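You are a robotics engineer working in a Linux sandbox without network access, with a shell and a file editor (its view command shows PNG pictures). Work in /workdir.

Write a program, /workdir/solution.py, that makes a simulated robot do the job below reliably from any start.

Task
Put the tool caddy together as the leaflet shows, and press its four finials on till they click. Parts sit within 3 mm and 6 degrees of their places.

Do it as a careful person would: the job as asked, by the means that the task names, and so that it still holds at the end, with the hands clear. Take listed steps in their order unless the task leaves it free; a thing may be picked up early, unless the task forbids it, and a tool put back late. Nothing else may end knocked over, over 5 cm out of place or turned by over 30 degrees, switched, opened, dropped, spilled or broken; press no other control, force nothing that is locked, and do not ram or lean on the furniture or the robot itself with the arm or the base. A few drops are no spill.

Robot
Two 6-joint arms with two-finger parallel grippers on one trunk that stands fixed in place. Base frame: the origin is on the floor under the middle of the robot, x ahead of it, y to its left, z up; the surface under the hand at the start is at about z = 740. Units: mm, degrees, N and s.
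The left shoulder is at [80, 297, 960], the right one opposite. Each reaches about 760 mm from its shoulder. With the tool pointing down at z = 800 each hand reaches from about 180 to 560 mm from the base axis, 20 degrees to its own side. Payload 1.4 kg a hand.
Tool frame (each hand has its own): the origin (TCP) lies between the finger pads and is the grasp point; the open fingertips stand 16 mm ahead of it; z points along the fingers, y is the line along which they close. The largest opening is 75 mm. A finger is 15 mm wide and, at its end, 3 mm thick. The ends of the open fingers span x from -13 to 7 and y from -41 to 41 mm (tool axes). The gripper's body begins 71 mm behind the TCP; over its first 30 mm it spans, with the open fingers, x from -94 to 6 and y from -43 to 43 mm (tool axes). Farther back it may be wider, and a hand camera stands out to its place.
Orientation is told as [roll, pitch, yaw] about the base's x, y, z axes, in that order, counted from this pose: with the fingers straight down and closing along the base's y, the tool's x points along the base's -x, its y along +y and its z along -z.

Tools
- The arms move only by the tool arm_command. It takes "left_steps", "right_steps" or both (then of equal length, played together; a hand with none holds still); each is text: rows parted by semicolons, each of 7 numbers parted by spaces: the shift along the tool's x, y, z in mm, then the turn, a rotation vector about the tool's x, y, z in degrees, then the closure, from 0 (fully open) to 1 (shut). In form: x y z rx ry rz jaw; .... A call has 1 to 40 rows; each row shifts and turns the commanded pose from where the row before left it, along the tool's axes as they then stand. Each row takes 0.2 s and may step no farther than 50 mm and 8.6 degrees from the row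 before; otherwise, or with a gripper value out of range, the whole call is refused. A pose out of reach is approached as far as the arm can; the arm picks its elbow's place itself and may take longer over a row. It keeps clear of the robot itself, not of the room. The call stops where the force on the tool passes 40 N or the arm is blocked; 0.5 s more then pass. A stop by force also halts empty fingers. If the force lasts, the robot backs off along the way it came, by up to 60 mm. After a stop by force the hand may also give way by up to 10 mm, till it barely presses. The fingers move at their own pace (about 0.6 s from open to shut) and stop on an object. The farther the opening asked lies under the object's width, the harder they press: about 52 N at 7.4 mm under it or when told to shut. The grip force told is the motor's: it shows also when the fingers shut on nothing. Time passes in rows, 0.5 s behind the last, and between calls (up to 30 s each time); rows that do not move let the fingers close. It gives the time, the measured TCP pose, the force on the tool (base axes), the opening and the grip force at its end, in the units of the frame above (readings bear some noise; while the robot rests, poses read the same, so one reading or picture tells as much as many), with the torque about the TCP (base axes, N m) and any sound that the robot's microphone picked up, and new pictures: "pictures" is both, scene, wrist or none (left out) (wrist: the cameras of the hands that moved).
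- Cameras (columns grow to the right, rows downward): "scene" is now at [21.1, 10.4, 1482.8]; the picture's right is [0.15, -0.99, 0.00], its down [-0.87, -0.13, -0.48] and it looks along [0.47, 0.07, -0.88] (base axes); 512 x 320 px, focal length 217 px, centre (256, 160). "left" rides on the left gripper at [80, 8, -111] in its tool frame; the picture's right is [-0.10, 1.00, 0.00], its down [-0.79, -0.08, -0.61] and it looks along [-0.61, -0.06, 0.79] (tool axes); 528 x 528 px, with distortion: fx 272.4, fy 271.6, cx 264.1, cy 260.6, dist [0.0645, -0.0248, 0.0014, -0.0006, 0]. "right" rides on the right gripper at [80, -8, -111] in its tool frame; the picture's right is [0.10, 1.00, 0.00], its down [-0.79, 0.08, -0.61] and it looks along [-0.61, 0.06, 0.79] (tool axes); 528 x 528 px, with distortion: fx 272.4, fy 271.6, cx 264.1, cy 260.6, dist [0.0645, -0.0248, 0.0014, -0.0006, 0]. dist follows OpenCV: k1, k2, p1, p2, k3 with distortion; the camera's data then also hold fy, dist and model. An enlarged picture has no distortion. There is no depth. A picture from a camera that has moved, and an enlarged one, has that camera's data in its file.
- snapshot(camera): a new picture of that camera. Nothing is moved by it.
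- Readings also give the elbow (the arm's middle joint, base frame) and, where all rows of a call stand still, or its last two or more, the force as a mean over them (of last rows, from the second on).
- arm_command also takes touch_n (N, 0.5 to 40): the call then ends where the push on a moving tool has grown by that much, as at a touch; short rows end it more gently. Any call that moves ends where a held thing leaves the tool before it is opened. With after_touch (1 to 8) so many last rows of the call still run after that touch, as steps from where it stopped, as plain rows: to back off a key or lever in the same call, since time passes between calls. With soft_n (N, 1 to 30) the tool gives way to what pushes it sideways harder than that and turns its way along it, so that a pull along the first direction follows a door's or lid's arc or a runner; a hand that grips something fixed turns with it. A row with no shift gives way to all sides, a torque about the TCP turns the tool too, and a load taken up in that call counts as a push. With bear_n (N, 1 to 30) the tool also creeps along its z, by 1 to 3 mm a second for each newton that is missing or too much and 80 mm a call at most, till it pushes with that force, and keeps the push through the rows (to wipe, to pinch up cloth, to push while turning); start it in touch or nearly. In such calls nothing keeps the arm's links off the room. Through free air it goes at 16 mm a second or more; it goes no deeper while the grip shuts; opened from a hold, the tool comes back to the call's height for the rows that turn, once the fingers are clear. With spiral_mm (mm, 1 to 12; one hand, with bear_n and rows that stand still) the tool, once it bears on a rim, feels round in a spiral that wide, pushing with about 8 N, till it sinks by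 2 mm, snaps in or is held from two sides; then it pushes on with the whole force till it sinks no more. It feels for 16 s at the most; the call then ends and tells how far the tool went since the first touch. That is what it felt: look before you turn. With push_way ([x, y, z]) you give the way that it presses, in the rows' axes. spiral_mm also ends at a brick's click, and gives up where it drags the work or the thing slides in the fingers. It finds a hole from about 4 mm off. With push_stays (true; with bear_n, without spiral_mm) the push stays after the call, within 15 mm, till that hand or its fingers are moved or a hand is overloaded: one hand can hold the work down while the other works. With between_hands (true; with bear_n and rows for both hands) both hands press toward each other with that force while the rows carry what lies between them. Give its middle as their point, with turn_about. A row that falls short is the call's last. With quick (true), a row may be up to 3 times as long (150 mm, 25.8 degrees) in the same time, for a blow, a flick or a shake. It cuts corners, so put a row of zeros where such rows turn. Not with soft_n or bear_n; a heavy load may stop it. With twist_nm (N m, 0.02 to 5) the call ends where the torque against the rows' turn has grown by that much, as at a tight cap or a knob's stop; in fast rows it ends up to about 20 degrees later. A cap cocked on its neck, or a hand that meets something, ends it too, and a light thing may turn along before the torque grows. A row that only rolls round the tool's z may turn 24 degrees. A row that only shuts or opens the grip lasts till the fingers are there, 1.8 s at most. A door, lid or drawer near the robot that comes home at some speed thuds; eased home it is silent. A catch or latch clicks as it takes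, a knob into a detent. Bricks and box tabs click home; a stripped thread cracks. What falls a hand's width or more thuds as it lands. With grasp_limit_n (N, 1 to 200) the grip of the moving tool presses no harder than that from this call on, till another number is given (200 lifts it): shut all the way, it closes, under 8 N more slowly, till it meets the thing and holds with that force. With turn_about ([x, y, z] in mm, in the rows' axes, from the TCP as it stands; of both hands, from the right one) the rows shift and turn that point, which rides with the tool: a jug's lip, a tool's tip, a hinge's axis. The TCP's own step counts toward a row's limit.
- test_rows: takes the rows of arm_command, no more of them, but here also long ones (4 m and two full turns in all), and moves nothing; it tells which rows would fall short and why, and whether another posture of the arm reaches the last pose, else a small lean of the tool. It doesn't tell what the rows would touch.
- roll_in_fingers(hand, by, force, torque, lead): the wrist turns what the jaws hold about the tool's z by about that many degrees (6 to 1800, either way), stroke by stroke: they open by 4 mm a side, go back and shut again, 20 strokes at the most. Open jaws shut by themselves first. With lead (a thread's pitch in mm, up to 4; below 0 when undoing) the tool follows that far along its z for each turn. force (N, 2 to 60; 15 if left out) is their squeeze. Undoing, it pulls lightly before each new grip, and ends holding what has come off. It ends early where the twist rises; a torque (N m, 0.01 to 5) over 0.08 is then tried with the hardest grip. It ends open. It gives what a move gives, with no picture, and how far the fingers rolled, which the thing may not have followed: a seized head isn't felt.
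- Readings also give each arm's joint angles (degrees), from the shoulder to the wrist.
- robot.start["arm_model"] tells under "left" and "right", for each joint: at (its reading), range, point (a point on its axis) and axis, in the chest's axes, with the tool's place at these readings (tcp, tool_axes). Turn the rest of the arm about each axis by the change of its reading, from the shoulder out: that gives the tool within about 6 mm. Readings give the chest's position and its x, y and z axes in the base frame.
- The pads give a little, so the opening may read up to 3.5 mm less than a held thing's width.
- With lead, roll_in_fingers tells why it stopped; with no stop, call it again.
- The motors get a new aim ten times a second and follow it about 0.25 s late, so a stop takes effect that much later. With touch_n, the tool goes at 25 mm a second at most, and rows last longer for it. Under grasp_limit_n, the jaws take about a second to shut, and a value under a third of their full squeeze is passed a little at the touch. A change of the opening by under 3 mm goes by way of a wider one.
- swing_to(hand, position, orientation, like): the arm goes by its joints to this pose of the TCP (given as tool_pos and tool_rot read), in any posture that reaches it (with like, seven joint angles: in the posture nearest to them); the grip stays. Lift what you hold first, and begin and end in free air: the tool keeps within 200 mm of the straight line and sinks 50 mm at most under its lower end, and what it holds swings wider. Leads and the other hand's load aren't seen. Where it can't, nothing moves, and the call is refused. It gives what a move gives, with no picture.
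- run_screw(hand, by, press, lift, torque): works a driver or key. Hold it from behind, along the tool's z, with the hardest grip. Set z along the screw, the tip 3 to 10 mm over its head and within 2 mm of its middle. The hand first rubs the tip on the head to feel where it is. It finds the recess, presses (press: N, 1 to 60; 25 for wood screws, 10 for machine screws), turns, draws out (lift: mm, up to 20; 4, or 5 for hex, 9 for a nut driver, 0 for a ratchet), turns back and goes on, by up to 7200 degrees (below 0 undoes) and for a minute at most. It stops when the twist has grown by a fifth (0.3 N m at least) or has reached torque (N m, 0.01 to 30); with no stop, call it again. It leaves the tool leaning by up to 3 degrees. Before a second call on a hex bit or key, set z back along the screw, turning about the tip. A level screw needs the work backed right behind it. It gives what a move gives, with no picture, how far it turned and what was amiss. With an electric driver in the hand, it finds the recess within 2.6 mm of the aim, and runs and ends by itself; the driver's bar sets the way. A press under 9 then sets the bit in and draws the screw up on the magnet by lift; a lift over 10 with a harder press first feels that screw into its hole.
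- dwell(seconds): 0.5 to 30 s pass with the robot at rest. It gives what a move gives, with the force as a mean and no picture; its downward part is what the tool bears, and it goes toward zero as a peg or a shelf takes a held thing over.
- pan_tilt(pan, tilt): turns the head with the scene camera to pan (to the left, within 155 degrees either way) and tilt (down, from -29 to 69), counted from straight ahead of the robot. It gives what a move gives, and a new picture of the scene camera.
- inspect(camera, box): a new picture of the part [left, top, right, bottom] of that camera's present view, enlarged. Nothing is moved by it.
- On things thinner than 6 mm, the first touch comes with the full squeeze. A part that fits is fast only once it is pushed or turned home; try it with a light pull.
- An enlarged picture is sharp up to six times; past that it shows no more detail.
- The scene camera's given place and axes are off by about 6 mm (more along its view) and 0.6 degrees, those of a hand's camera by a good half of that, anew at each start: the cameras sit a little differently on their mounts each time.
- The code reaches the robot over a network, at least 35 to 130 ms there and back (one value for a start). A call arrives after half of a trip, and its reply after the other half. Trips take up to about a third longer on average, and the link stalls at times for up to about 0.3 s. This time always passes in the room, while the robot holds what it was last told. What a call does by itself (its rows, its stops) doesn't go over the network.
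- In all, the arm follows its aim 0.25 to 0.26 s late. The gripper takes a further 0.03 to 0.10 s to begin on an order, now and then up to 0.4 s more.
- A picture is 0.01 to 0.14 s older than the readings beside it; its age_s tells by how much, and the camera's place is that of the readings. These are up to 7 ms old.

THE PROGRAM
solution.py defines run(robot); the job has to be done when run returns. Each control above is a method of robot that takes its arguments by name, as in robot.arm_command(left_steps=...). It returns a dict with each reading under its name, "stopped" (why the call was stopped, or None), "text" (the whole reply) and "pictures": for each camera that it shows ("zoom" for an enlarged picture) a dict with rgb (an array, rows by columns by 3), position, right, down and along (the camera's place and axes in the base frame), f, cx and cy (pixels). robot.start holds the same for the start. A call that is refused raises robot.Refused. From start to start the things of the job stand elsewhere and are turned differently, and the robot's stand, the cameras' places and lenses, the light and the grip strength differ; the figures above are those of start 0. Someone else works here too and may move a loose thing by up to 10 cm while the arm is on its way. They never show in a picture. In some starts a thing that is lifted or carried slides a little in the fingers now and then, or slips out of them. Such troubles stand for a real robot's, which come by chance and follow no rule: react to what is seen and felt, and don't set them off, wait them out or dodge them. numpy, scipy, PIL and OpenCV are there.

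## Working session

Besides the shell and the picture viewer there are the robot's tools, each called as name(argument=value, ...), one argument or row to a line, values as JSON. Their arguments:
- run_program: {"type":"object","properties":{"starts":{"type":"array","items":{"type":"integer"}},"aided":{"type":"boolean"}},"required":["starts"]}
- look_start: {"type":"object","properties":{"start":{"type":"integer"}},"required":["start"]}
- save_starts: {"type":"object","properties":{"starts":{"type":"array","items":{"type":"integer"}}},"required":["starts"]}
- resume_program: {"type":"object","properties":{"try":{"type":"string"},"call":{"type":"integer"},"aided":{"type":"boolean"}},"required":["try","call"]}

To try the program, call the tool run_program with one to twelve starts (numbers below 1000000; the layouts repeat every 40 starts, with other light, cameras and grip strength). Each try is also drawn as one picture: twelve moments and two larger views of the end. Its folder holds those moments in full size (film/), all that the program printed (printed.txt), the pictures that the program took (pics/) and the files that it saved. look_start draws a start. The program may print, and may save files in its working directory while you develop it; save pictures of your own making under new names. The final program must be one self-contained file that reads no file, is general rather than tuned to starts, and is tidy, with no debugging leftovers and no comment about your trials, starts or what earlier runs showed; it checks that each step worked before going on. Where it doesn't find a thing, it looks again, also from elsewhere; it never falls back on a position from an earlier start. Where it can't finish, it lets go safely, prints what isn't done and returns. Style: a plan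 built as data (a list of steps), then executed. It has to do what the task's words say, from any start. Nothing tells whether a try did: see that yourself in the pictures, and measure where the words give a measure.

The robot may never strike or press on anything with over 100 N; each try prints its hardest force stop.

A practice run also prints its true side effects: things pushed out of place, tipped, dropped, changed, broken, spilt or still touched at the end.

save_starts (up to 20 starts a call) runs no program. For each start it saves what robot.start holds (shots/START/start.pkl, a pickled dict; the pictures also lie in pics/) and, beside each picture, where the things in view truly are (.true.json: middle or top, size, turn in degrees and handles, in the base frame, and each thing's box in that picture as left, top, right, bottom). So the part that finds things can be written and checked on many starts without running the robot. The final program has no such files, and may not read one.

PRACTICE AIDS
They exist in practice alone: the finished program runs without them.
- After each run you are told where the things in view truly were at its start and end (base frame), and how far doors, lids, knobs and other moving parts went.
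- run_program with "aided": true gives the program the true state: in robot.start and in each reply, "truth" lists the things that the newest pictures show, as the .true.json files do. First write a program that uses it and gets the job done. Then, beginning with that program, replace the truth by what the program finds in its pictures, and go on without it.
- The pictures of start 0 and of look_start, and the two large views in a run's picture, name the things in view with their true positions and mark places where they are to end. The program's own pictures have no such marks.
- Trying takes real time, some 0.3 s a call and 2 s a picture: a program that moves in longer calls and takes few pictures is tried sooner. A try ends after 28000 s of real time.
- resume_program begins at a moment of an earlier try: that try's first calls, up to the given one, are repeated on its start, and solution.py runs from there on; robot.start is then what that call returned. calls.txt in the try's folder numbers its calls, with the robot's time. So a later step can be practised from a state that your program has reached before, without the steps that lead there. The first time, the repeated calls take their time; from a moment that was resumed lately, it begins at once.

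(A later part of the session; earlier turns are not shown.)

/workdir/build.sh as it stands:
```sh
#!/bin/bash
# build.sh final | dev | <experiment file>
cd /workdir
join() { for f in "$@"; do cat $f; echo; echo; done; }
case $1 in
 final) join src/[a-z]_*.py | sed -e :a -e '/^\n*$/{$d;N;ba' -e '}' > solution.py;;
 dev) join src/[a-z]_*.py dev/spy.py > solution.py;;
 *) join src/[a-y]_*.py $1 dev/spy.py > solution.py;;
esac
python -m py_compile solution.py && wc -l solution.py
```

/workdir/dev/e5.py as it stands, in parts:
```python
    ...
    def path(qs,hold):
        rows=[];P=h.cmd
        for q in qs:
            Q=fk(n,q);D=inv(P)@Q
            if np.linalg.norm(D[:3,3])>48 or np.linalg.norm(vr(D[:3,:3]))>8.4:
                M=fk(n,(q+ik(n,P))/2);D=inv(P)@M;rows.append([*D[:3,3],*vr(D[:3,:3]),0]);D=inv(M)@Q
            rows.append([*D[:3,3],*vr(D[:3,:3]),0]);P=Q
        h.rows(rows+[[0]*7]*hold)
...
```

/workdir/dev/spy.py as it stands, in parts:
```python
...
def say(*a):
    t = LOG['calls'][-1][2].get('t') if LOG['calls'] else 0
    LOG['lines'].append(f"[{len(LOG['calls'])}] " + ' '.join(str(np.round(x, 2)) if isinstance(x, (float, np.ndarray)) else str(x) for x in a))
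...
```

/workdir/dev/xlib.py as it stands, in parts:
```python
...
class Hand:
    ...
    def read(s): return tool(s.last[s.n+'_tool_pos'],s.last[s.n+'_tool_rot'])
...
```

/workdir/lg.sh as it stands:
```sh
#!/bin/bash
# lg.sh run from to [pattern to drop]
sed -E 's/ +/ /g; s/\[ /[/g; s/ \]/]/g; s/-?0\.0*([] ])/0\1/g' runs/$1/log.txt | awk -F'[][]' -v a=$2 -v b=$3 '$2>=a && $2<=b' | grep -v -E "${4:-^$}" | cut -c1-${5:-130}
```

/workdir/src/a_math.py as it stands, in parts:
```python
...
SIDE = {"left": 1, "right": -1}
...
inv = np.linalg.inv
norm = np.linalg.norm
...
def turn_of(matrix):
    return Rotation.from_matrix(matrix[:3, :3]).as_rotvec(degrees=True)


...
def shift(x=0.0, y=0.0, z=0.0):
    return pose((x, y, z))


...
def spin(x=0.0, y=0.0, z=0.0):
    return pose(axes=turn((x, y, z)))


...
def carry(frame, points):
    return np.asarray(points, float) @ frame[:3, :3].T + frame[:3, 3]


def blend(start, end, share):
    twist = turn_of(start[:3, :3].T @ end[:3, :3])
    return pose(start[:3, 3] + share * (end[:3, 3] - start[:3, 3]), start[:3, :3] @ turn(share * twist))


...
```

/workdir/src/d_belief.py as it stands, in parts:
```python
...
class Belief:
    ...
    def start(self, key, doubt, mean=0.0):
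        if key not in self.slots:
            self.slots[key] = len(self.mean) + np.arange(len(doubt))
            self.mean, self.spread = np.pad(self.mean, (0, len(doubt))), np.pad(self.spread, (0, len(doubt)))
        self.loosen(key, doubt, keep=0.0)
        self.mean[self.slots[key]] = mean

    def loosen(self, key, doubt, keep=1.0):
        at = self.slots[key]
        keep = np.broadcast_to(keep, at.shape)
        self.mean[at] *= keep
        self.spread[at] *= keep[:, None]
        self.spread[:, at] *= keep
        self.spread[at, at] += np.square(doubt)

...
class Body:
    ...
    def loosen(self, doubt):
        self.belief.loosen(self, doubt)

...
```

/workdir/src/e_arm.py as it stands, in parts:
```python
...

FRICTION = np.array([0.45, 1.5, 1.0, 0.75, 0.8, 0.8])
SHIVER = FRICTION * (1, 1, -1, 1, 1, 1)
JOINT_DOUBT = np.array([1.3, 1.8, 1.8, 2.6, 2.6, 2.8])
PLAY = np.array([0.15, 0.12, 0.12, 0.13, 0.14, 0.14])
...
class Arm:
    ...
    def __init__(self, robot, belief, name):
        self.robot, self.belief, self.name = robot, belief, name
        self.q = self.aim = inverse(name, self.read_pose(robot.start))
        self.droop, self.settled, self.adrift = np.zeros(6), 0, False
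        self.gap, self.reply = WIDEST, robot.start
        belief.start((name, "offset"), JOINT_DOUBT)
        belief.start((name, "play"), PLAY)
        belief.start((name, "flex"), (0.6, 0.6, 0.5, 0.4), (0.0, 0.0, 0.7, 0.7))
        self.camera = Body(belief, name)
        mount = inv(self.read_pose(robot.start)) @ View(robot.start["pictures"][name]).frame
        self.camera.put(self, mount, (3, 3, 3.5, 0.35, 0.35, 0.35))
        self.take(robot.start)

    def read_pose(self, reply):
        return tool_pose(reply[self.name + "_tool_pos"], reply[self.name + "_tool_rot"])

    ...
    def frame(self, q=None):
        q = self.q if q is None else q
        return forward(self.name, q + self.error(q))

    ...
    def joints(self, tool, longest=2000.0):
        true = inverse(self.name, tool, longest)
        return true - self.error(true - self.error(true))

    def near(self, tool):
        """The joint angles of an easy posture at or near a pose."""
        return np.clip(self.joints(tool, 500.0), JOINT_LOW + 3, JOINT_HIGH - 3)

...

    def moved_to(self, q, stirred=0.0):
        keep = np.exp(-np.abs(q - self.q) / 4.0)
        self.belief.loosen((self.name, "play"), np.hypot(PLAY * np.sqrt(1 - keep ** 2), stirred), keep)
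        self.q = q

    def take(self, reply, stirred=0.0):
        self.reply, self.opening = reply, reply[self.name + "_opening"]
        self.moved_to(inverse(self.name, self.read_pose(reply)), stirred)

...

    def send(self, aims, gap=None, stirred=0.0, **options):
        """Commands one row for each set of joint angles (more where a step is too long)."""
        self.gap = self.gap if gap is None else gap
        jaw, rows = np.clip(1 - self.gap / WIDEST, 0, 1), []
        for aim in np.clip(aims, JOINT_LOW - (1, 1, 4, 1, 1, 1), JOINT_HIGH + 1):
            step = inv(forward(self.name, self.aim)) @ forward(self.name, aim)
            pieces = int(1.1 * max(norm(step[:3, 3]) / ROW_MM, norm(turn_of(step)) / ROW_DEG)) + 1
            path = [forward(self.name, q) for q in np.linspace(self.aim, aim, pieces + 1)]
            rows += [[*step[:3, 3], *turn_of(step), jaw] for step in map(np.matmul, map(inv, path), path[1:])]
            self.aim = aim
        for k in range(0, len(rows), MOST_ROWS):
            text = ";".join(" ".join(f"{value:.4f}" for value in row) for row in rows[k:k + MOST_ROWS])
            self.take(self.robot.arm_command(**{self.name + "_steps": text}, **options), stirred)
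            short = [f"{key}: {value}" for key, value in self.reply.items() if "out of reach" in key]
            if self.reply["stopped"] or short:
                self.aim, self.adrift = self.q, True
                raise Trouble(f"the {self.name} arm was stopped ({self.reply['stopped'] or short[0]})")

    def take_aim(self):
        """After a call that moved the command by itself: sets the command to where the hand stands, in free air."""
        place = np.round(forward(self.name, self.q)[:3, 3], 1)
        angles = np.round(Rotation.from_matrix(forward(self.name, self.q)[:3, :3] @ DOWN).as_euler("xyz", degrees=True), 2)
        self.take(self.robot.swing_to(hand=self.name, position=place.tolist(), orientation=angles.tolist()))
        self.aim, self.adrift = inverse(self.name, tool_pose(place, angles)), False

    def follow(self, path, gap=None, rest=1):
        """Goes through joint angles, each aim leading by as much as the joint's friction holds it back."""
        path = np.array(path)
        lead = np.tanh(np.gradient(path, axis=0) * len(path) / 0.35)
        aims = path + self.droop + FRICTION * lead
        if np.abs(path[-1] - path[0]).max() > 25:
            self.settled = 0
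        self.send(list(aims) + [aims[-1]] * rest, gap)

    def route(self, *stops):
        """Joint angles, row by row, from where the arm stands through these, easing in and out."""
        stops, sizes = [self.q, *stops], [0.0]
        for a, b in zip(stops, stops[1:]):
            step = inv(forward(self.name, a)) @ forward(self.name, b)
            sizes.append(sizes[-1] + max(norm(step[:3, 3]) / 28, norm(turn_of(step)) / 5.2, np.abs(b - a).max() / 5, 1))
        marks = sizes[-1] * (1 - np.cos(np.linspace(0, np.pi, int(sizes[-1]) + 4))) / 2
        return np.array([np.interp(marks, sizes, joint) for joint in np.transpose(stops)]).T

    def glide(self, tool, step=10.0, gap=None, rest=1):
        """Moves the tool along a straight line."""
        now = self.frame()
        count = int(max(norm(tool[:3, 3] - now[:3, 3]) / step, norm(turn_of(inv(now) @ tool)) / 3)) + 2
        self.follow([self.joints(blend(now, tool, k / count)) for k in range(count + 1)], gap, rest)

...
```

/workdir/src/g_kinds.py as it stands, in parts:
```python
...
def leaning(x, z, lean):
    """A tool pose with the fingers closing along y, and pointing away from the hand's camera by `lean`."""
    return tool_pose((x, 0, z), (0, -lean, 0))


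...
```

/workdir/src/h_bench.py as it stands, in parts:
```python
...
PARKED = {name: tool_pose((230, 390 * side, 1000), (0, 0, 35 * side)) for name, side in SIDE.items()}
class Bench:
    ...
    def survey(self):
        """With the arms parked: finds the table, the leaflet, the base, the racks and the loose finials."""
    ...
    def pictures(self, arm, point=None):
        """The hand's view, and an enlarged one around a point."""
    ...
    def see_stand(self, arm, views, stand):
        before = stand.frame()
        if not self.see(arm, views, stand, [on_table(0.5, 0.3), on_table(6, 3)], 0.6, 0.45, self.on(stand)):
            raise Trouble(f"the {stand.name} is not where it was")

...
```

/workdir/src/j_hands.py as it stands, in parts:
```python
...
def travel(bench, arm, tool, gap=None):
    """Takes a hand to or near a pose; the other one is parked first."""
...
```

```bash
cd /workdir && cp src/e_arm.py dev/e_arm_shiver.py.txt && python - <<'E'
s=open('src/e_arm.py').read()
s=s.replace("FRICTION = np.array([0.45, 1.5, 1.0, 0.75, 0.8, 0.8])\nSHIVER = FRICTION * (1, 1, -1, 1, 1, 1)\n","FRICTION = np.array([0.45, 1.6, 1.1, 0.9, 0.8, 0.8])\n")
s=s.replace("self.droop, self.settled, self.adrift = np.zeros(6), 0, False","self.lags, self.way, self.adrift = np.array([FRICTION, -FRICTION]), np.ones(6), False")
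i=s.index('    def follow(');j=s.index('    def route(')
s=s[:i]+'''    def follow(self, path, gap=None, rest=1, free=True):
        """Goes through joint angles, each aim leading by as much as the joint lags when it turns that way."""
        aims, farthest, turned_at = [], self.q, self.q
        for q in path:
            back = (q - farthest) * self.way < -0.08
            self.way, turned_at = np.where(back, -self.way, self.way), np.where(back, farthest, turned_at)
            farthest = self.way * np.maximum(q * self.way, farthest * self.way)
            aims.append(q + np.where(self.way > 0, *self.lags))
        self.send(aims + aims[-1:] * rest, gap)
        if free and rest:
            error = np.clip(path[-1] - self.q, -0.7, 0.7) * (np.abs(path[-1] - turned_at) > 0.2)
            self.lags += 0.85 * error * np.where(self.way > 0, [[1.0], [0.3]], [[0.3], [1.0]])

'''+s[j:]
i=s.index('    def glide(')
s=s[:i]+'''    def line(self, start, end, step):
        """Joint angles along a straight line of the tool, slowing down at its end."""
        count = int(max(norm(end[:3, 3] - start[:3, 3]) / step, norm(turn_of(inv(start) @ end)) / 3)) + 1
        shares = np.r_[np.arange(count), count - 0.5, count - 0.15, count] / count
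        return [self.joints(blend(start, end, share)) for share in shares]

    def glide(self, tool, step=10.0, gap=None, rest=1, free=True):
        self.follow(self.line(self.frame(), tool, step), gap, rest, free)

    def settle(self, tool):
        """Comes down to a nearby pose with every joint turning one way, so that friction acts the same each time."""
        goal = self.joints(tool)
        run = goal - self.joints(shift(z=8) @ tool)
        run += np.where(run > -0.02, 0.35, -0.35)
        self.follow([goal - share * run for share in (1, 1, 1, 1, 0.75, 0.5, 0.3, 0.15, 0.05, 0)])

    def grip(self, gap):
        """Opens or shuts the fingers with the arm at ease."""
        self.send([self.q + self.lags.mean(0)] * 2)
        self.send([self.aim], gap)
'''
s=s.replace("def send(self, aims, gap=None, stirred=0.0, **options):","def send(self, aims, gap=None, **options):").replace("**options), stirred)","**options))")
s=s.replace("def take(self, reply, stirred=0.0):","def take(self, reply):").replace("self.read_pose(reply)), stirred)","self.read_pose(reply)))")
s=s.replace('''    def moved_to(self, q, stirred=0.0):
        keep = np.exp(-np.abs(q - self.q) / 4.0)
        self.belief.loosen((self.name, "play"), np.hypot(PLAY * np.sqrt(1 - keep ** 2), stirred), keep)''','''    def moved_to(self, q):
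        keep = np.exp(-np.abs(q - self.q) / 4.0)
        self.belief.loosen((self.name, "play"), np.hypot(PLAY * np.sqrt(1 - keep ** 2), 0.02), keep)''')
open('src/e_arm.py','w').write(s)
E
cat > dev/e10.py <<'E'
def run(robot):
    bench = Bench(robot)
    for arm in bench.arms:
        arm.follow(arm.route(arm.near(PARKED[arm.name])))
    bench.survey();base=bench.base
    for arm in bench.arms:
        for k,(dx,yaw,lean) in enumerate(((0,70,12),(-40,0,25))):
            az=-45*SIDE[arm.name]
            T=lambda h:shift(*(base.frame()[:3,3]+(dx,dx*SIDE[arm.name],0)))@spin(z=az+yaw)@leaning(0,h,lean)
            travel(bench,arm,T(120));arm.take_aim()
            def look(tag,h):
                e=arm.joints(T(h))-arm.q;r=arm.frame()[:3,3]-T(h)[:3,3]
                bench.see_stand(arm,bench.pictures(arm),base);E=inv(T(h))@arm.frame()
                say(arm.name,tag,'joint err',e,'lag',arm.aim-arm.q,'seen tip',carry(E,(0,0,60))-(0,0,60),turn_of(E)[2])
            look('far',120)
            arm.glide(T(80));look('glide',80)
            for i in range(4): arm.settle(T(80));look('settle',80)
            arm.glide(T(68),4);look('down',68)
            arm.glide(T(50),5);look('down',50)
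            arm.glide(T(85),5);arm.settle(T(80));look('again',80)
            arm.glide(T(120))
E
./build.sh dev/e10.py
```

```text
1489 solution.py
```

run_program(
  starts=[18],
  aided=true,
)

```text
start 18: the program ran to its end; ended at 182 s after 95 calls; force stops 0; side effects: none; picture: runs/017_start18/film.png
truly, at the start (base frame, mm): caddy base middle [363.0, 55.0, 748.0], turned 145.0 degrees; grooved post middle [271.0, -196.0, 793.0], turned -61.0 degrees; grooved post middle [299.0, -247.0, 793.0], turned -151.0 degrees; grooved post middle [327.0, -298.0, 793.0], turned 29.0 degrees; grooved post middle [355.0, -349.0, 793.0], turned -61.0 degrees; cross divider middle [297.0, 327.0, 777.0], turned -99.0 degrees; short panel middle [381.0, 314.0, 781.0], turned -99.0 degrees; long panel middle [464.0, 302.0, 781.0], turned -99.0 degrees; cross divider middle [339.0, 321.0, 777.0], turned -99.0 degrees; short panel middle [422.0, 308.0, 781.0], turned -99.0 degrees; long panel middle [505.0, 295.0, 781.0], turned -99.0 degrees; handle board middle [547.0, 289.0, 807.0], turned -99.0 degrees; turned finial middle [203.0, -126.0, 753.0], turned -92.0 degrees; turned finial middle [360.0, -127.0, 753.0], turned 8.0 degrees; turned finial middle [520.0, -263.0, 753.0], turned 62.0 degrees; post rack middle [313.0, -272.0, 750.0], turned -61.0 degrees
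truly, at the end (base frame, mm): caddy base middle [363.0, 55.0, 748.0], turned 145.0 degrees; grooved post middle [271.0, -196.0, 793.0], turned -61.0 degrees; grooved post middle [299.0, -247.0, 793.0], turned -151.0 degrees; grooved post middle [327.0, -298.0, 793.0], turned 29.0 degrees; grooved post middle [355.0, -349.0, 793.0], turned -61.0 degrees; cross divider middle [297.0, 327.0, 777.0], turned -99.0 degrees; short panel middle [381.0, 314.0, 781.0], turned -99.0 degrees; long panel middle [464.0, 302.0, 781.0], turned -99.0 degrees; cross divider middle [339.0, 321.0, 777.0], turned -99.0 degrees; short panel middle [422.0, 308.0, 781.0], turned -99.0 degrees; long panel middle [505.0, 295.0, 781.0], turned -99.0 degrees; handle board middle [547.0, 289.0, 807.0], turned -99.0 degrees; turned finial middle [203.0, -126.0, 753.0], turned -92.0 degrees; turned finial middle [360.0, -127.0, 753.0], turned 8.0 degrees; turned finial middle [520.0, -263.0, 753.0], turned 62.0 degrees; panel rack middle [422.0, 308.0, 750.0], turned -99.0 degrees
real 225 s, calls 95
```

```bash
cd /workdir && ./lg.sh 017_start18 0 300 ' obs' 170 | sed 's/joint err//;s/seen tip//'
```

```text
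[13] left far  [-0.06 -0.51 -0.06 0.07 -0.09 0.06] lag [0 -0.03 0.09 -0.07 0.01 -0.02]  [-2.93 9.91 5.21] 1.21
[15] left glide  [0.14 0 0.24 -0.35 0.33 -0.3] lag [-0.5 1.14 1.07 -1.15 -0.49 0.4]  [1.17 -1.66 -2.02] -0.41
[17] left settle  [-0.03 0.04 -0.05 0.28 -0.06 -0.13] lag [0.27 1.2 0.86 -0.77 0.72 0.58]  [-1.84 -1.04 0.56] -0.28
[19] left settle  [0.12 -0.2 -0.01 -0.44 -0.01 -0.11] lag [0.37 1.04 0.89 -1.25 0.69 0.51]  [1.21 3.23 1.84] -0.12
[21] left settle  [0.02 0.27 -0.31 0.65 0.02 -0.01] lag [0.37 1.32 0.72 -0.72 0.76 0.46]  [-0.78 -2.5 -0.29] -0.22
[23] left settle  [0.02 0.14 -0.38 0.44 0.06 0.09] lag [0.41 1.11 0.31 -0.29 0.77 0.53]  [0.39 -0.46 0.43] -0.09
[25] left down  [-0.06 -0.29 0.47 -0.49 -0.13 -0.02] lag [0.37 1.25 0.81 -0.85 0.67 -0.83]  [1.03 0.7 1.81] 0.16
[27] left down  [0.27 0.02 0.08 -0.07 0.04 0.22] lag [-0.24 1.26 0.86 -0.85 -0.55 -0.7]  [-0.34 -0.49 -0.54] -0.02
[30] left again  [-0.1 0.27 -0.27 0.46 0.01 0.21] lag [0.29 1.42 0.51 -0.37 0.75 0.76]  [-0.91 -1.29 -0.55] 0.1
[34] left far  [0.01 0.35 0.11 -0.45 -0.1 -0.13] lag [0.1 -0.05 -0.15 0.12 -0.07 -0.08]  [-0.64 1.04 -1.34] 0.39
[36] left glide  [-0.21 -0.16 0.16 -0.32 -0.09 -0.1] lag [0.21 1.26 0.76 -0.99 -0.67 0.76]  [1.13 0.44 0.52] 0.12
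[38] left settle  [-0.06 -0.16 0.01 -0.06 -0.22 -0.14] lag [0.35 1.06 0.74 -0.88 0.57 0.66]  [1.19 0.1 1.46] -0.09
[40] left settle  [-0.02 0.08 -0.09 0.19 0.05 0.2] lag [0.33 1.25 0.68 -0.87 0.64 0.86]  [-0.49 0.05 0.38] 0.19
[42] left settle  [0.1 0.07 0.07 -0.16 0.16 -0.05] lag [0.52 1.29 0.64 -0.89 0.89 0.84]  [-0.01 0.98 -0.33] -0.19
[44] left settle  [0.12 -0.21 0.12 -0.09 -0.19 0.06] lag [0.57 1.09 0.84 -1.03 0.6 0.9]  [0.73 2.47 0.97] -0.06
[46] left down  [-0.07 -0.1 0.25 -0.23 -0.05 -0.2] lag [0.45 1.05 1.02 -1.22 -0.69 0.67]  [-0.27 1.13 0.17] -0.16
[48] left down  [0.08 -0.01 -0.2 0.24 0.25 -0.06] lag [0.49 1.09 0.75 -0.92 -0.52 0.7]  [0.96 0.14 0.69] -0.17
[51] left again  [0 0.16 0.11 -0.17 0.03 -0.01] lag [0.45 1.25 0.77 -1.05 0.59 0.8]  [-0.53 -0.65 -0.68] -0.07
[56] right far  [0.26 -0.56 0.5 0.52 -0.06 -0.24] lag [-0.06 0.54 -0.85 0.32 -0.2 -0.17]  [-3.48 -2.96 4.45] 1.98
[58] right glide  [-0.2 0.52 -0.39 0.04 -0.24 -0.01] lag [-0.64 2.22 -0.22 -0.13 -1.01 -0.93]  [-2.88 3.29 -2.56] -0.33
[60] right settle  [-0.09 -0.41 0.15 -0.17 0.06 -0.3] lag [0.35 1.63 0.2 -0.48 0.8 0.43]  [2.16 2.77 2.28] 0.35
[62] right settle  [-0.03 -0.21 -0.04 0.01 -0.08 0.22] lag [0.29 1.65 -0.09 -0.3 0.67 0.53]  [0.81 2.94 1.84] -0.12
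[64] right settle  [0 0.05 0.29 -0.07 0.13 0.05] lag [0.29 1.74 0.18 -0.36 0.73 0.61]  [-1.68 0.93 -1.89] -0.09
[66] right settle  [-0.03 0.18 -0.68 0.48 0.06 -0.11] lag [0.25 1.78 -0.41 0.05 0.8 0.46]  [0.21 3.52 1.6] 0.13
[68] right down  [0.2 0.18 -0.02 -0.33 -0.42 0.05] lag [-0.43 1.89 -0.16 -0.5 0.42 -0.86]  [0.82 3.05 -1.7] 0.03
[70] right down  [-0.1 -0.02 0.41 -0.2 0.12 0.25] lag [-0.59 1.92 0.15 -0.54 -0.79 -0.65]  [-1.28 0.36 -1.55] -0.39
[73] right again  [-0.2 0.38 -0.08 0.26 -0.22 -0.18] lag [0.11 2.11 -0.15 -0.22 0.65 0.41]  [-0.95 0 -3.01] 0.09
[77] right far  [0.21 -0.01 0.3 -0.36 0.15 0.2] lag [-0.08 0.09 -0.15 -0.06 0.02 -0.06]  [1.68 0.21 -0.41] -0.78
[79] right glide  [0.04 -0.22 0.05 0.15 -0.1 0.04] lag [-0.5 1.38 0.93 -0.94 -0.89 0.7]  [0.65 0.84 0.39] -0.13
[81] right settle  [-0.17 -0.03 0.07 -0.21 0.08 -0.12] lag [0.17 1.39 1. -1.18 0.87 0.56]  [1.57 0.76 -0.36] 0.07
[83] right settle  [0.04 0.38 -0.56 0.68 0.16 0.01] lag [0.27 1.77 0.38 -0.37 1.08 0.64]  [-0.84 1.21 -1.35] 0.09
[85] right settle  [0.02 -0.3 0.21 -0.36 -0.26 -0.13] lag [0.22 1.38 0.65 -0.81 0.73 0.36]  [2.29 -0.89 0.69] 0.21
[87] right settle  [0.08 0.07 -0.01 0.09 0.2 0.21] lag [0.33 1.55 0.62 -0.7 0.98 0.64]  [-0.22 1.15 -0.6] -0.05
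[89] right down  [-0.01 0.01 0.08 0.03 0.14 0.02] lag [0.34 1.55 0.66 -0.67 1.14 0.68]  [-0.12 1.46 -1.] 0.01
[91] right down  [0.28 -0.02 0.18 -0.36 -0.07 0.08] lag [-0.26 1.5 0.91 -1.14 0.9 -0.62]  [0.7 0.6 -0.86] 0.09
[94] right again  [-0.2 0.17 -0.32 0.44 -0.13 -0.16] lag [0.11 1.7 0.39 -0.52 0.86 0.46]  [0.13 0.08 -0.75] 0.1
```

```bash
cd /workdir; ls; wc -l src/*.py; cat build.sh; cat src/a_math.py src/b_shapes.py
```

```text
__pycache__
build.sh
dev
lay.py
lg.sh
pics
runs
shots
solution.py
src
start0
  110 src/a_math.py
  168 src/b_shapes.py
  240 src/c_vision.py
  107 src/d_belief.py
  155 src/e_arm.py
   97 src/f_ground.py
   81 src/g_kinds.py
  185 src/h_bench.py
   99 src/i_choice.py
  163 src/j_hands.py
    9 src/z_run.py
 1414 total
#!/bin/bash
# build.sh final | dev | <experiment file>
cd /workdir
join() { for f in "$@"; do cat $f; echo; echo; done; }
case $1 in
 final) join src/[a-z]_*.py | sed -e :a -e '/^\n*$/{$d;N;ba' -e '}' > solution.py;;
 dev) join src/[a-z]_*.py dev/spy.py > solution.py;;
 *) join src/[a-y]_*.py $1 dev/spy.py > solution.py;;
esac
python -m py_compile solution.py && wc -l solution.py
import dataclasses
import functools
import itertools

import cv2
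import numpy as np
from scipy.spatial import ConvexHull, cKDTree
from scipy.spatial.transform import Rotation

# ----------------------------------------------------------------------------
# Poses (4 x 4, mm and degrees) and the arm's kinematics
# ----------------------------------------------------------------------------

TABLE_Z = 740.0
DOWN = np.diag([-1.0, 1.0, -1.0])
SIDE = {"left": 1, "right": -1}
JOINT_LOW = np.array([-148.0, -88.0, 20.0, -88.0, 2.0, -118.0])
JOINT_HIGH = np.array([173.0, 118.0, 175.0, 88.0, 178.0, 118.0])
UPPER_ARM, FOREARM, WRIST_LINK = 264.0, np.array([245.0, 0.0, 60.0]), 74.0
TCP_FROM_WRIST = np.array([44.0, 0.0, 166.3])
inv = np.linalg.inv
norm = np.linalg.norm


def turn(vector):
    return cv2.Rodrigues(np.radians(np.asarray(vector, float)))[0]


def turn_of(matrix):
    return Rotation.from_matrix(matrix[:3, :3]).as_rotvec(degrees=True)


def pose(place=(0, 0, 0), axes=np.eye(3)):
    result = np.eye(4)
    result[:3, :3], result[:3, 3] = axes, place
    return result


def shift(x=0.0, y=0.0, z=0.0):
    return pose((x, y, z))


def flat(x, y, z, yaw):
    return pose((x, y, z), turn((0, 0, yaw)))


def spin(x=0.0, y=0.0, z=0.0):
    return pose(axes=turn((x, y, z)))


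def yaw_of(frame):
    return np.degrees(np.arctan2(frame[1, 0] - frame[0, 1], frame[0, 0] + frame[1, 1]))


def tilt_of(frame):
    return np.degrees(np.arccos(np.clip(frame[2, 2], -1, 1)))


def wrap(angle, period=360.0):
    return (angle + period / 2) % period - period / 2


def carry(frame, points):
    return np.asarray(points, float) @ frame[:3, :3].T + frame[:3, 3]


def blend(start, end, share):
    twist = turn_of(start[:3, :3].T @ end[:3, :3])
    return pose(start[:3, 3] + share * (end[:3, 3] - start[:3, 3]), start[:3, :3] @ turn(share * twist))


def tool_pose(place, roll_pitch_yaw=(0, 0, 0)):
    return pose(place, Rotation.from_euler("xyz", roll_pitch_yaw, degrees=True).as_matrix() @ DOWN)


def joint_frames(arm, q):
    """The frames behind each of the six joints, and the tool's."""
    s = SIDE[arm]
    links = [pose((60, 300 * s, 960), turn((0, 0, -s * q[0]))), pose((20, 0, 0), turn((0, q[1], 0))),
             pose((0, 0, UPPER_ARM), turn((0, q[2] - 90, 0))), pose(FOREARM, turn((0, q[3] - 90, 0))),
             pose((0, 0, -WRIST_LINK), turn((s * (q[4] - 90), 0, 0))), spin(z=s * q[5]),
             pose(DOWN @ TCP_FROM_WRIST, DOWN)]
    return list(itertools.accumulate(links, np.matmul))


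def forward(arm, q):
    return joint_frames(arm, q)[-1]


def inverse(arm, tool, longest=2000.0):
    """Joint angles for one tool pose or many, elbow up; a pose is drawn in till the arm is at most `longest`."""
    s = SIDE[arm]
    x, y, z = np.moveaxis(tool[..., :3, 3] - tool[..., :3, :3] @ TCP_FROM_WRIST - (60, 300 * s, 960), -1, 0)
    azimuth = np.arctan2(y, x)
    cos, sin = np.cos(azimuth), np.sin(azimuth)
    across = [cos * tool[..., 1, k] - sin * tool[..., 0, k] for k in range(3)]
    pitch = np.arctan2(-cos * tool[..., 0, 2] - sin * tool[..., 1, 2], -tool[..., 2, 2])
    roll, yaw = np.arcsin(np.clip(across[2], -1, 1)), np.arctan2(-across[0], across[1])
    out, up = np.hypot(x, y) - 20 + WRIST_LINK * np.sin(pitch), z + WRIST_LINK * np.cos(pitch)
    out = np.minimum(out, np.sqrt(np.maximum(longest ** 2 - up ** 2, 0)))
    a, b, c = UPPER_ARM, norm(FOREARM), np.hypot(out, up)
    q2 = np.arctan2(out, up) - np.arccos(np.clip((a * a + c * c - b * b) / (2 * a * c), -1, 1))
    q3 = np.arccos(np.clip((c * c - a * a - b * b) / (2 * a * b), -1, 1)) + np.arctan2(FOREARM[2], FOREARM[0])
    return np.degrees(np.stack([-s * azimuth, q2, q3, pitch + np.pi - q2 - q3, np.pi / 2 + s * roll, s * yaw], -1))


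def joint_room(q):
    """Degrees left to the nearest joint limit; 2 mm that the arm can still stretch count as one."""
    length = (UPPER_ARM + norm(FOREARM)) * np.cos(np.radians(q[..., 2] - 13.8) / 2)
    return np.minimum(np.minimum(q - JOINT_LOW, JOINT_HIGH - q).min(-1), (514 - length) / 2)
# ----------------------------------------------------------------------------
# The shapes of the parts
# ----------------------------------------------------------------------------

POST_X, POST_Y, SLOT_X = 83.0, 53.0, 28.0


class Shape:
    """A rigid thing: convex blocks that hide what lies behind them, and edges to look for."""

    def __init__(self, blocks, edges=(), rounds=(), halo=0.0):
        self.blocks = [np.array(block, float) for block in blocks]
        hulls = [ConvexHull(block) for block in self.blocks]
        planes = [np.unique(hull.equations.round(6), axis=0) for hull in hulls]
        most = max(map(len, planes))
        planes = np.array([p[np.arange(most) % len(p)] for p in planes])
        self.normals, self.offsets, self.halo = planes[..., :3], -planes[..., 3], halo
        self.edges = np.array(edges, float).reshape(-1, 2, 3)
        self.rounds = rounds
        self.corners = np.concatenate(self.blocks)
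        self.middle = (self.corners.min(0) + self.corners.max(0)) / 2
        self.radius = norm(self.corners - self.middle, axis=1).max()
        wire = np.concatenate([np.linspace(a, b, int(norm(b - a) / (6 + self.radius / 25)) + 2)
                               for hull in hulls for face in hull.simplices for a, b in loop(hull.points[face])])
        self.wire = wire[np.unique((wire / 4).round(), axis=0, return_index=True)[1]]

    def distance(self, points):
        """How far points (in the shape's own frame) lie outside it, at least."""
        heights = (self.normals.reshape(-1, 3) @ points.T).reshape(self.offsets.shape + (-1,))
        return (heights - self.offsets[..., None]).max(1).min(0)

    def edges_from(self, eye):
        """The straight edges, and the outlines of the turned pieces (lists of radius, height) seen from the eye."""
        edges = [self.edges]
        for profile in self.rounds:
            points = turned(profile, 48)
            along = points.mean(0) - eye
            across = np.linalg.svd(along[None])[2][1:]
            outline = points[ConvexHull((points - eye) @ across.T / ((points - eye) @ along)[:, None]).vertices]
            kept = [outline[0]]
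            for point in outline[1:]:
                if norm(point - kept[-1]) > profile[0][0] / 4:
                    kept.append(point)
            edges.append(loop(kept))
        return np.concatenate(edges)


def box(x0, x1, y0, y1, z0, z1):
    return list(itertools.product((x0, x1), (y0, y1), (z0, z1)))


def rectangle(x0, x1, y0, y1):
    return [(x0, y0), (x1, y0), (x1, y1), (x0, y1)]


def loop(points):
    return list(zip(points, list(points[1:]) + list(points[:1])))


def upright(outline, z0, z1):
    """The edges of an outline in x and y, drawn up along z."""
    low, high = ([(x, y, z) for x, y in outline] for z in (z0, z1))
    return loop(low) + loop(high) + list(zip(low, high))


def turned(profile, sides):
    angles = np.arange(sides) * 2 * np.pi / sides
    return np.array([(r * np.cos(a), r * np.sin(a), z) for r, z in profile for a in angles])


def make_base():
    """Its origin is the middle of its top."""
    edges = upright(rectangle(-102, 102, -72, 72), -16, 0)
    for x, y in itertools.product((-POST_X, POST_X), (-POST_Y, POST_Y)):
        edges += loop([(a, b, 0) for a, b in rectangle(x - 7.5, x + 7.5, y - 7.5, y + 7.5)])
    for x in (-SLOT_X, SLOT_X):
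        edges += loop([(a, b, 0) for a, b in rectangle(x - 3.75, x + 3.75, -50.75, 50.75)])
    return Shape([box(-102, 102, -72, 72, -16, 0)], edges)


def make_post(w=10.95, g=3.65, d=5, h=70, r=4, top=81):
    """Its origin is the middle of its shoulder; the grooves face +x and +y."""
    outline = [(-w, -w), (w, -w), (w, -g), (d, -g), (d, g), (w, g), (w, w), (g, w), (g, d), (-g, d), (-g, w), (-w, w)]
    dowel = [(r, h), (r, top - 1), (r - 1, top)]
    blocks = [box(-w, d, -w, d, 0, h), box(-w, w, -w, -g, 0, h), box(-w, -g, -w, w, 0, h), box(g, w, g, w, 0, h),
              turned(dowel, 8)]
    return Shape(blocks, upright(outline, 0, h), [dowel])


def make_board(outlines, pieces):
    """A 6 mm board from outlines and convex pieces in x and z; its origin is the middle of its lower edge."""
    edges = []
    for outline in outlines:
        front, back = ([(x, y, z) for x, z in outline] for y in (-3, 3))
        steps = np.diff([outline[-1]] + outline + [outline[0]], axis=0)
        bends = wrap(np.diff(np.degrees(np.arctan2(steps[:, 1], steps[:, 0]))))
        edges += loop(front) + loop(back) + [(a, b) for a, b, bend in zip(front, back, bends) if abs(bend) > 60]
    return Shape([[(x, y, z) for x, z in piece for y in (-3, 3)] for piece in pieces], edges)


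def mirrored(half):
    return half + [(-x, z) for x, z in half[::-1]]


def make_panel(half, height=69.9):
    return make_board([rectangle(-half, half, 0, height)], [rectangle(-half, half, 0, height)])


def make_divider(half=49.4, height=61.8, n=3.65, floor=33):
    return make_board([mirrored([(half, 0), (half, height), (n, height), (n, floor)])],
                      [rectangle(-half, -n, 0, height), rectangle(n, half, 0, height), rectangle(-n, n, 0, floor)])


def make_handle(half=79, z1=70.3, x2=56.8, z2=110.9, x3=50.2, z3=118.3, x4=38.2, top=122, n=3.75, nz=27, hx=30.5, h0=84.7, h1=105):
    rim = [(half, 0), (half, z1), (x2, z2), (x3, z3), (x4, top)]
    foot = [(SLOT_X - n, 0), (SLOT_X - n, nz), (SLOT_X + n, nz), (SLOT_X + n, 0)]
    r, middle = (h1 - h0) / 2, (h1 + h0) / 2
    hole = [(hx + r * np.sin(a), middle - r * np.cos(a)) for a in np.linspace(0, np.pi, 7)]
    sides = [[(s * x, z) for x, z in rim[:4] + [(hx + r, z3), (hx + r, 0)]] for s in (1, -1)]
    return make_board([mirrored(foot + rim), mirrored(hole)],
                      sides + [rectangle(-hx - r, hx + r, nz, h0), rectangle(-x4, x4, h1, top),
                               rectangle(n - SLOT_X, SLOT_X - n, 0, nz)])


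def make_rack(half_x, half_y):
    """Its origin is the middle of its top."""
    return Shape([box(-half_x, half_x, -half_y, half_y, -20, 0)],
                 upright(rectangle(-half_x, half_x, -half_y, half_y), -20, 0))


def make_finial():
    """Its origin is the middle of its foot."""
    bead = [(12.5, 0), (13, 1.5), (13, 7.8), (11, 8.5)]
    dome = [(11 * np.cos(a), 14 + 11 * np.sin(a)) for a in np.radians(np.arange(-30, 90, 12))]
    return Shape([turned(bead, 12) * (0.98, 0.98, 1), turned(dome[::2], 8) * (0.96, 0.96, 1)], (), [bead, dome])


@functools.cache
def make_hand(opening, whole=False):
    """The gripper in the tool's frame; the whole of it has the wrist and the camera too."""
    tip = [(x, t, 16) for x in (5.5, -6.5) for t in (0, 3)]
    knee = [(x, t, -13) for x in (5.5, -33) for t in (0, 8)]
    heel = [(x, t, -44) for x in (0, -66) for t in (2, 28)]
    root = [(x, t, -71) for x in (0, -90) for t in (2, 32)]
    fingers = [[(x, s * (opening / 2 + t), z) for x, t, z in a + b]
               for s in (1, -1) for a, b in ((tip, knee), (knee, heel), (heel, root))]
    rest = [box(-80, -8, -40, 40, -250, -101), box(-8, 100, -26, 26, -150, -93)] if whole else []
    return Shape(fingers + [box(-94, 6, -50, 50, -101, -64)] + rest, halo=1.5)


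def make_open_fingers():
    """The edges of the open fingers that the hand's own camera sees."""
    lines = [[(5.23, 2.95, 14.78), (5.48, 7.84, -13.33), (-0.46, 27.95, -44.22)], [(5.23, -0.3, 15.18), (5.23, 3.25, 15.18)],
             [(-6.74, 0, 13.64), (-18.0, 0, 1.23), (-57.22, 3.3, -37.65)]]
    lines = [[(x, s * (37.5 + t), z) for x, t, z in line] for line in lines for s in (1, -1)]
    return Shape([box(-94, 6, -50, 50, -101, -64)], [pair for line in lines for pair in zip(line, line[1:])])


def clearance(mine, solids, enough=30.0):
    """The least distance between some solids, each a (shape, pose), and others; `enough` if it is more."""
    least = enough
    for (a, at_a), (b, at_b) in itertools.product(mine, solids):
        if norm(carry(at_a, a.middle) - carry(at_b, b.middle)) < a.radius + b.radius + least:
            between = inv(at_b) @ at_a
            for shape, points in ((b, carry(between, a.wire)), (a, carry(inv(between), b.wire))):
                points = points[norm(points - shape.middle, axis=1) < shape.radius + least]
                least = min(least, shape.distance(points).min()) if len(points) else least
    return least
```

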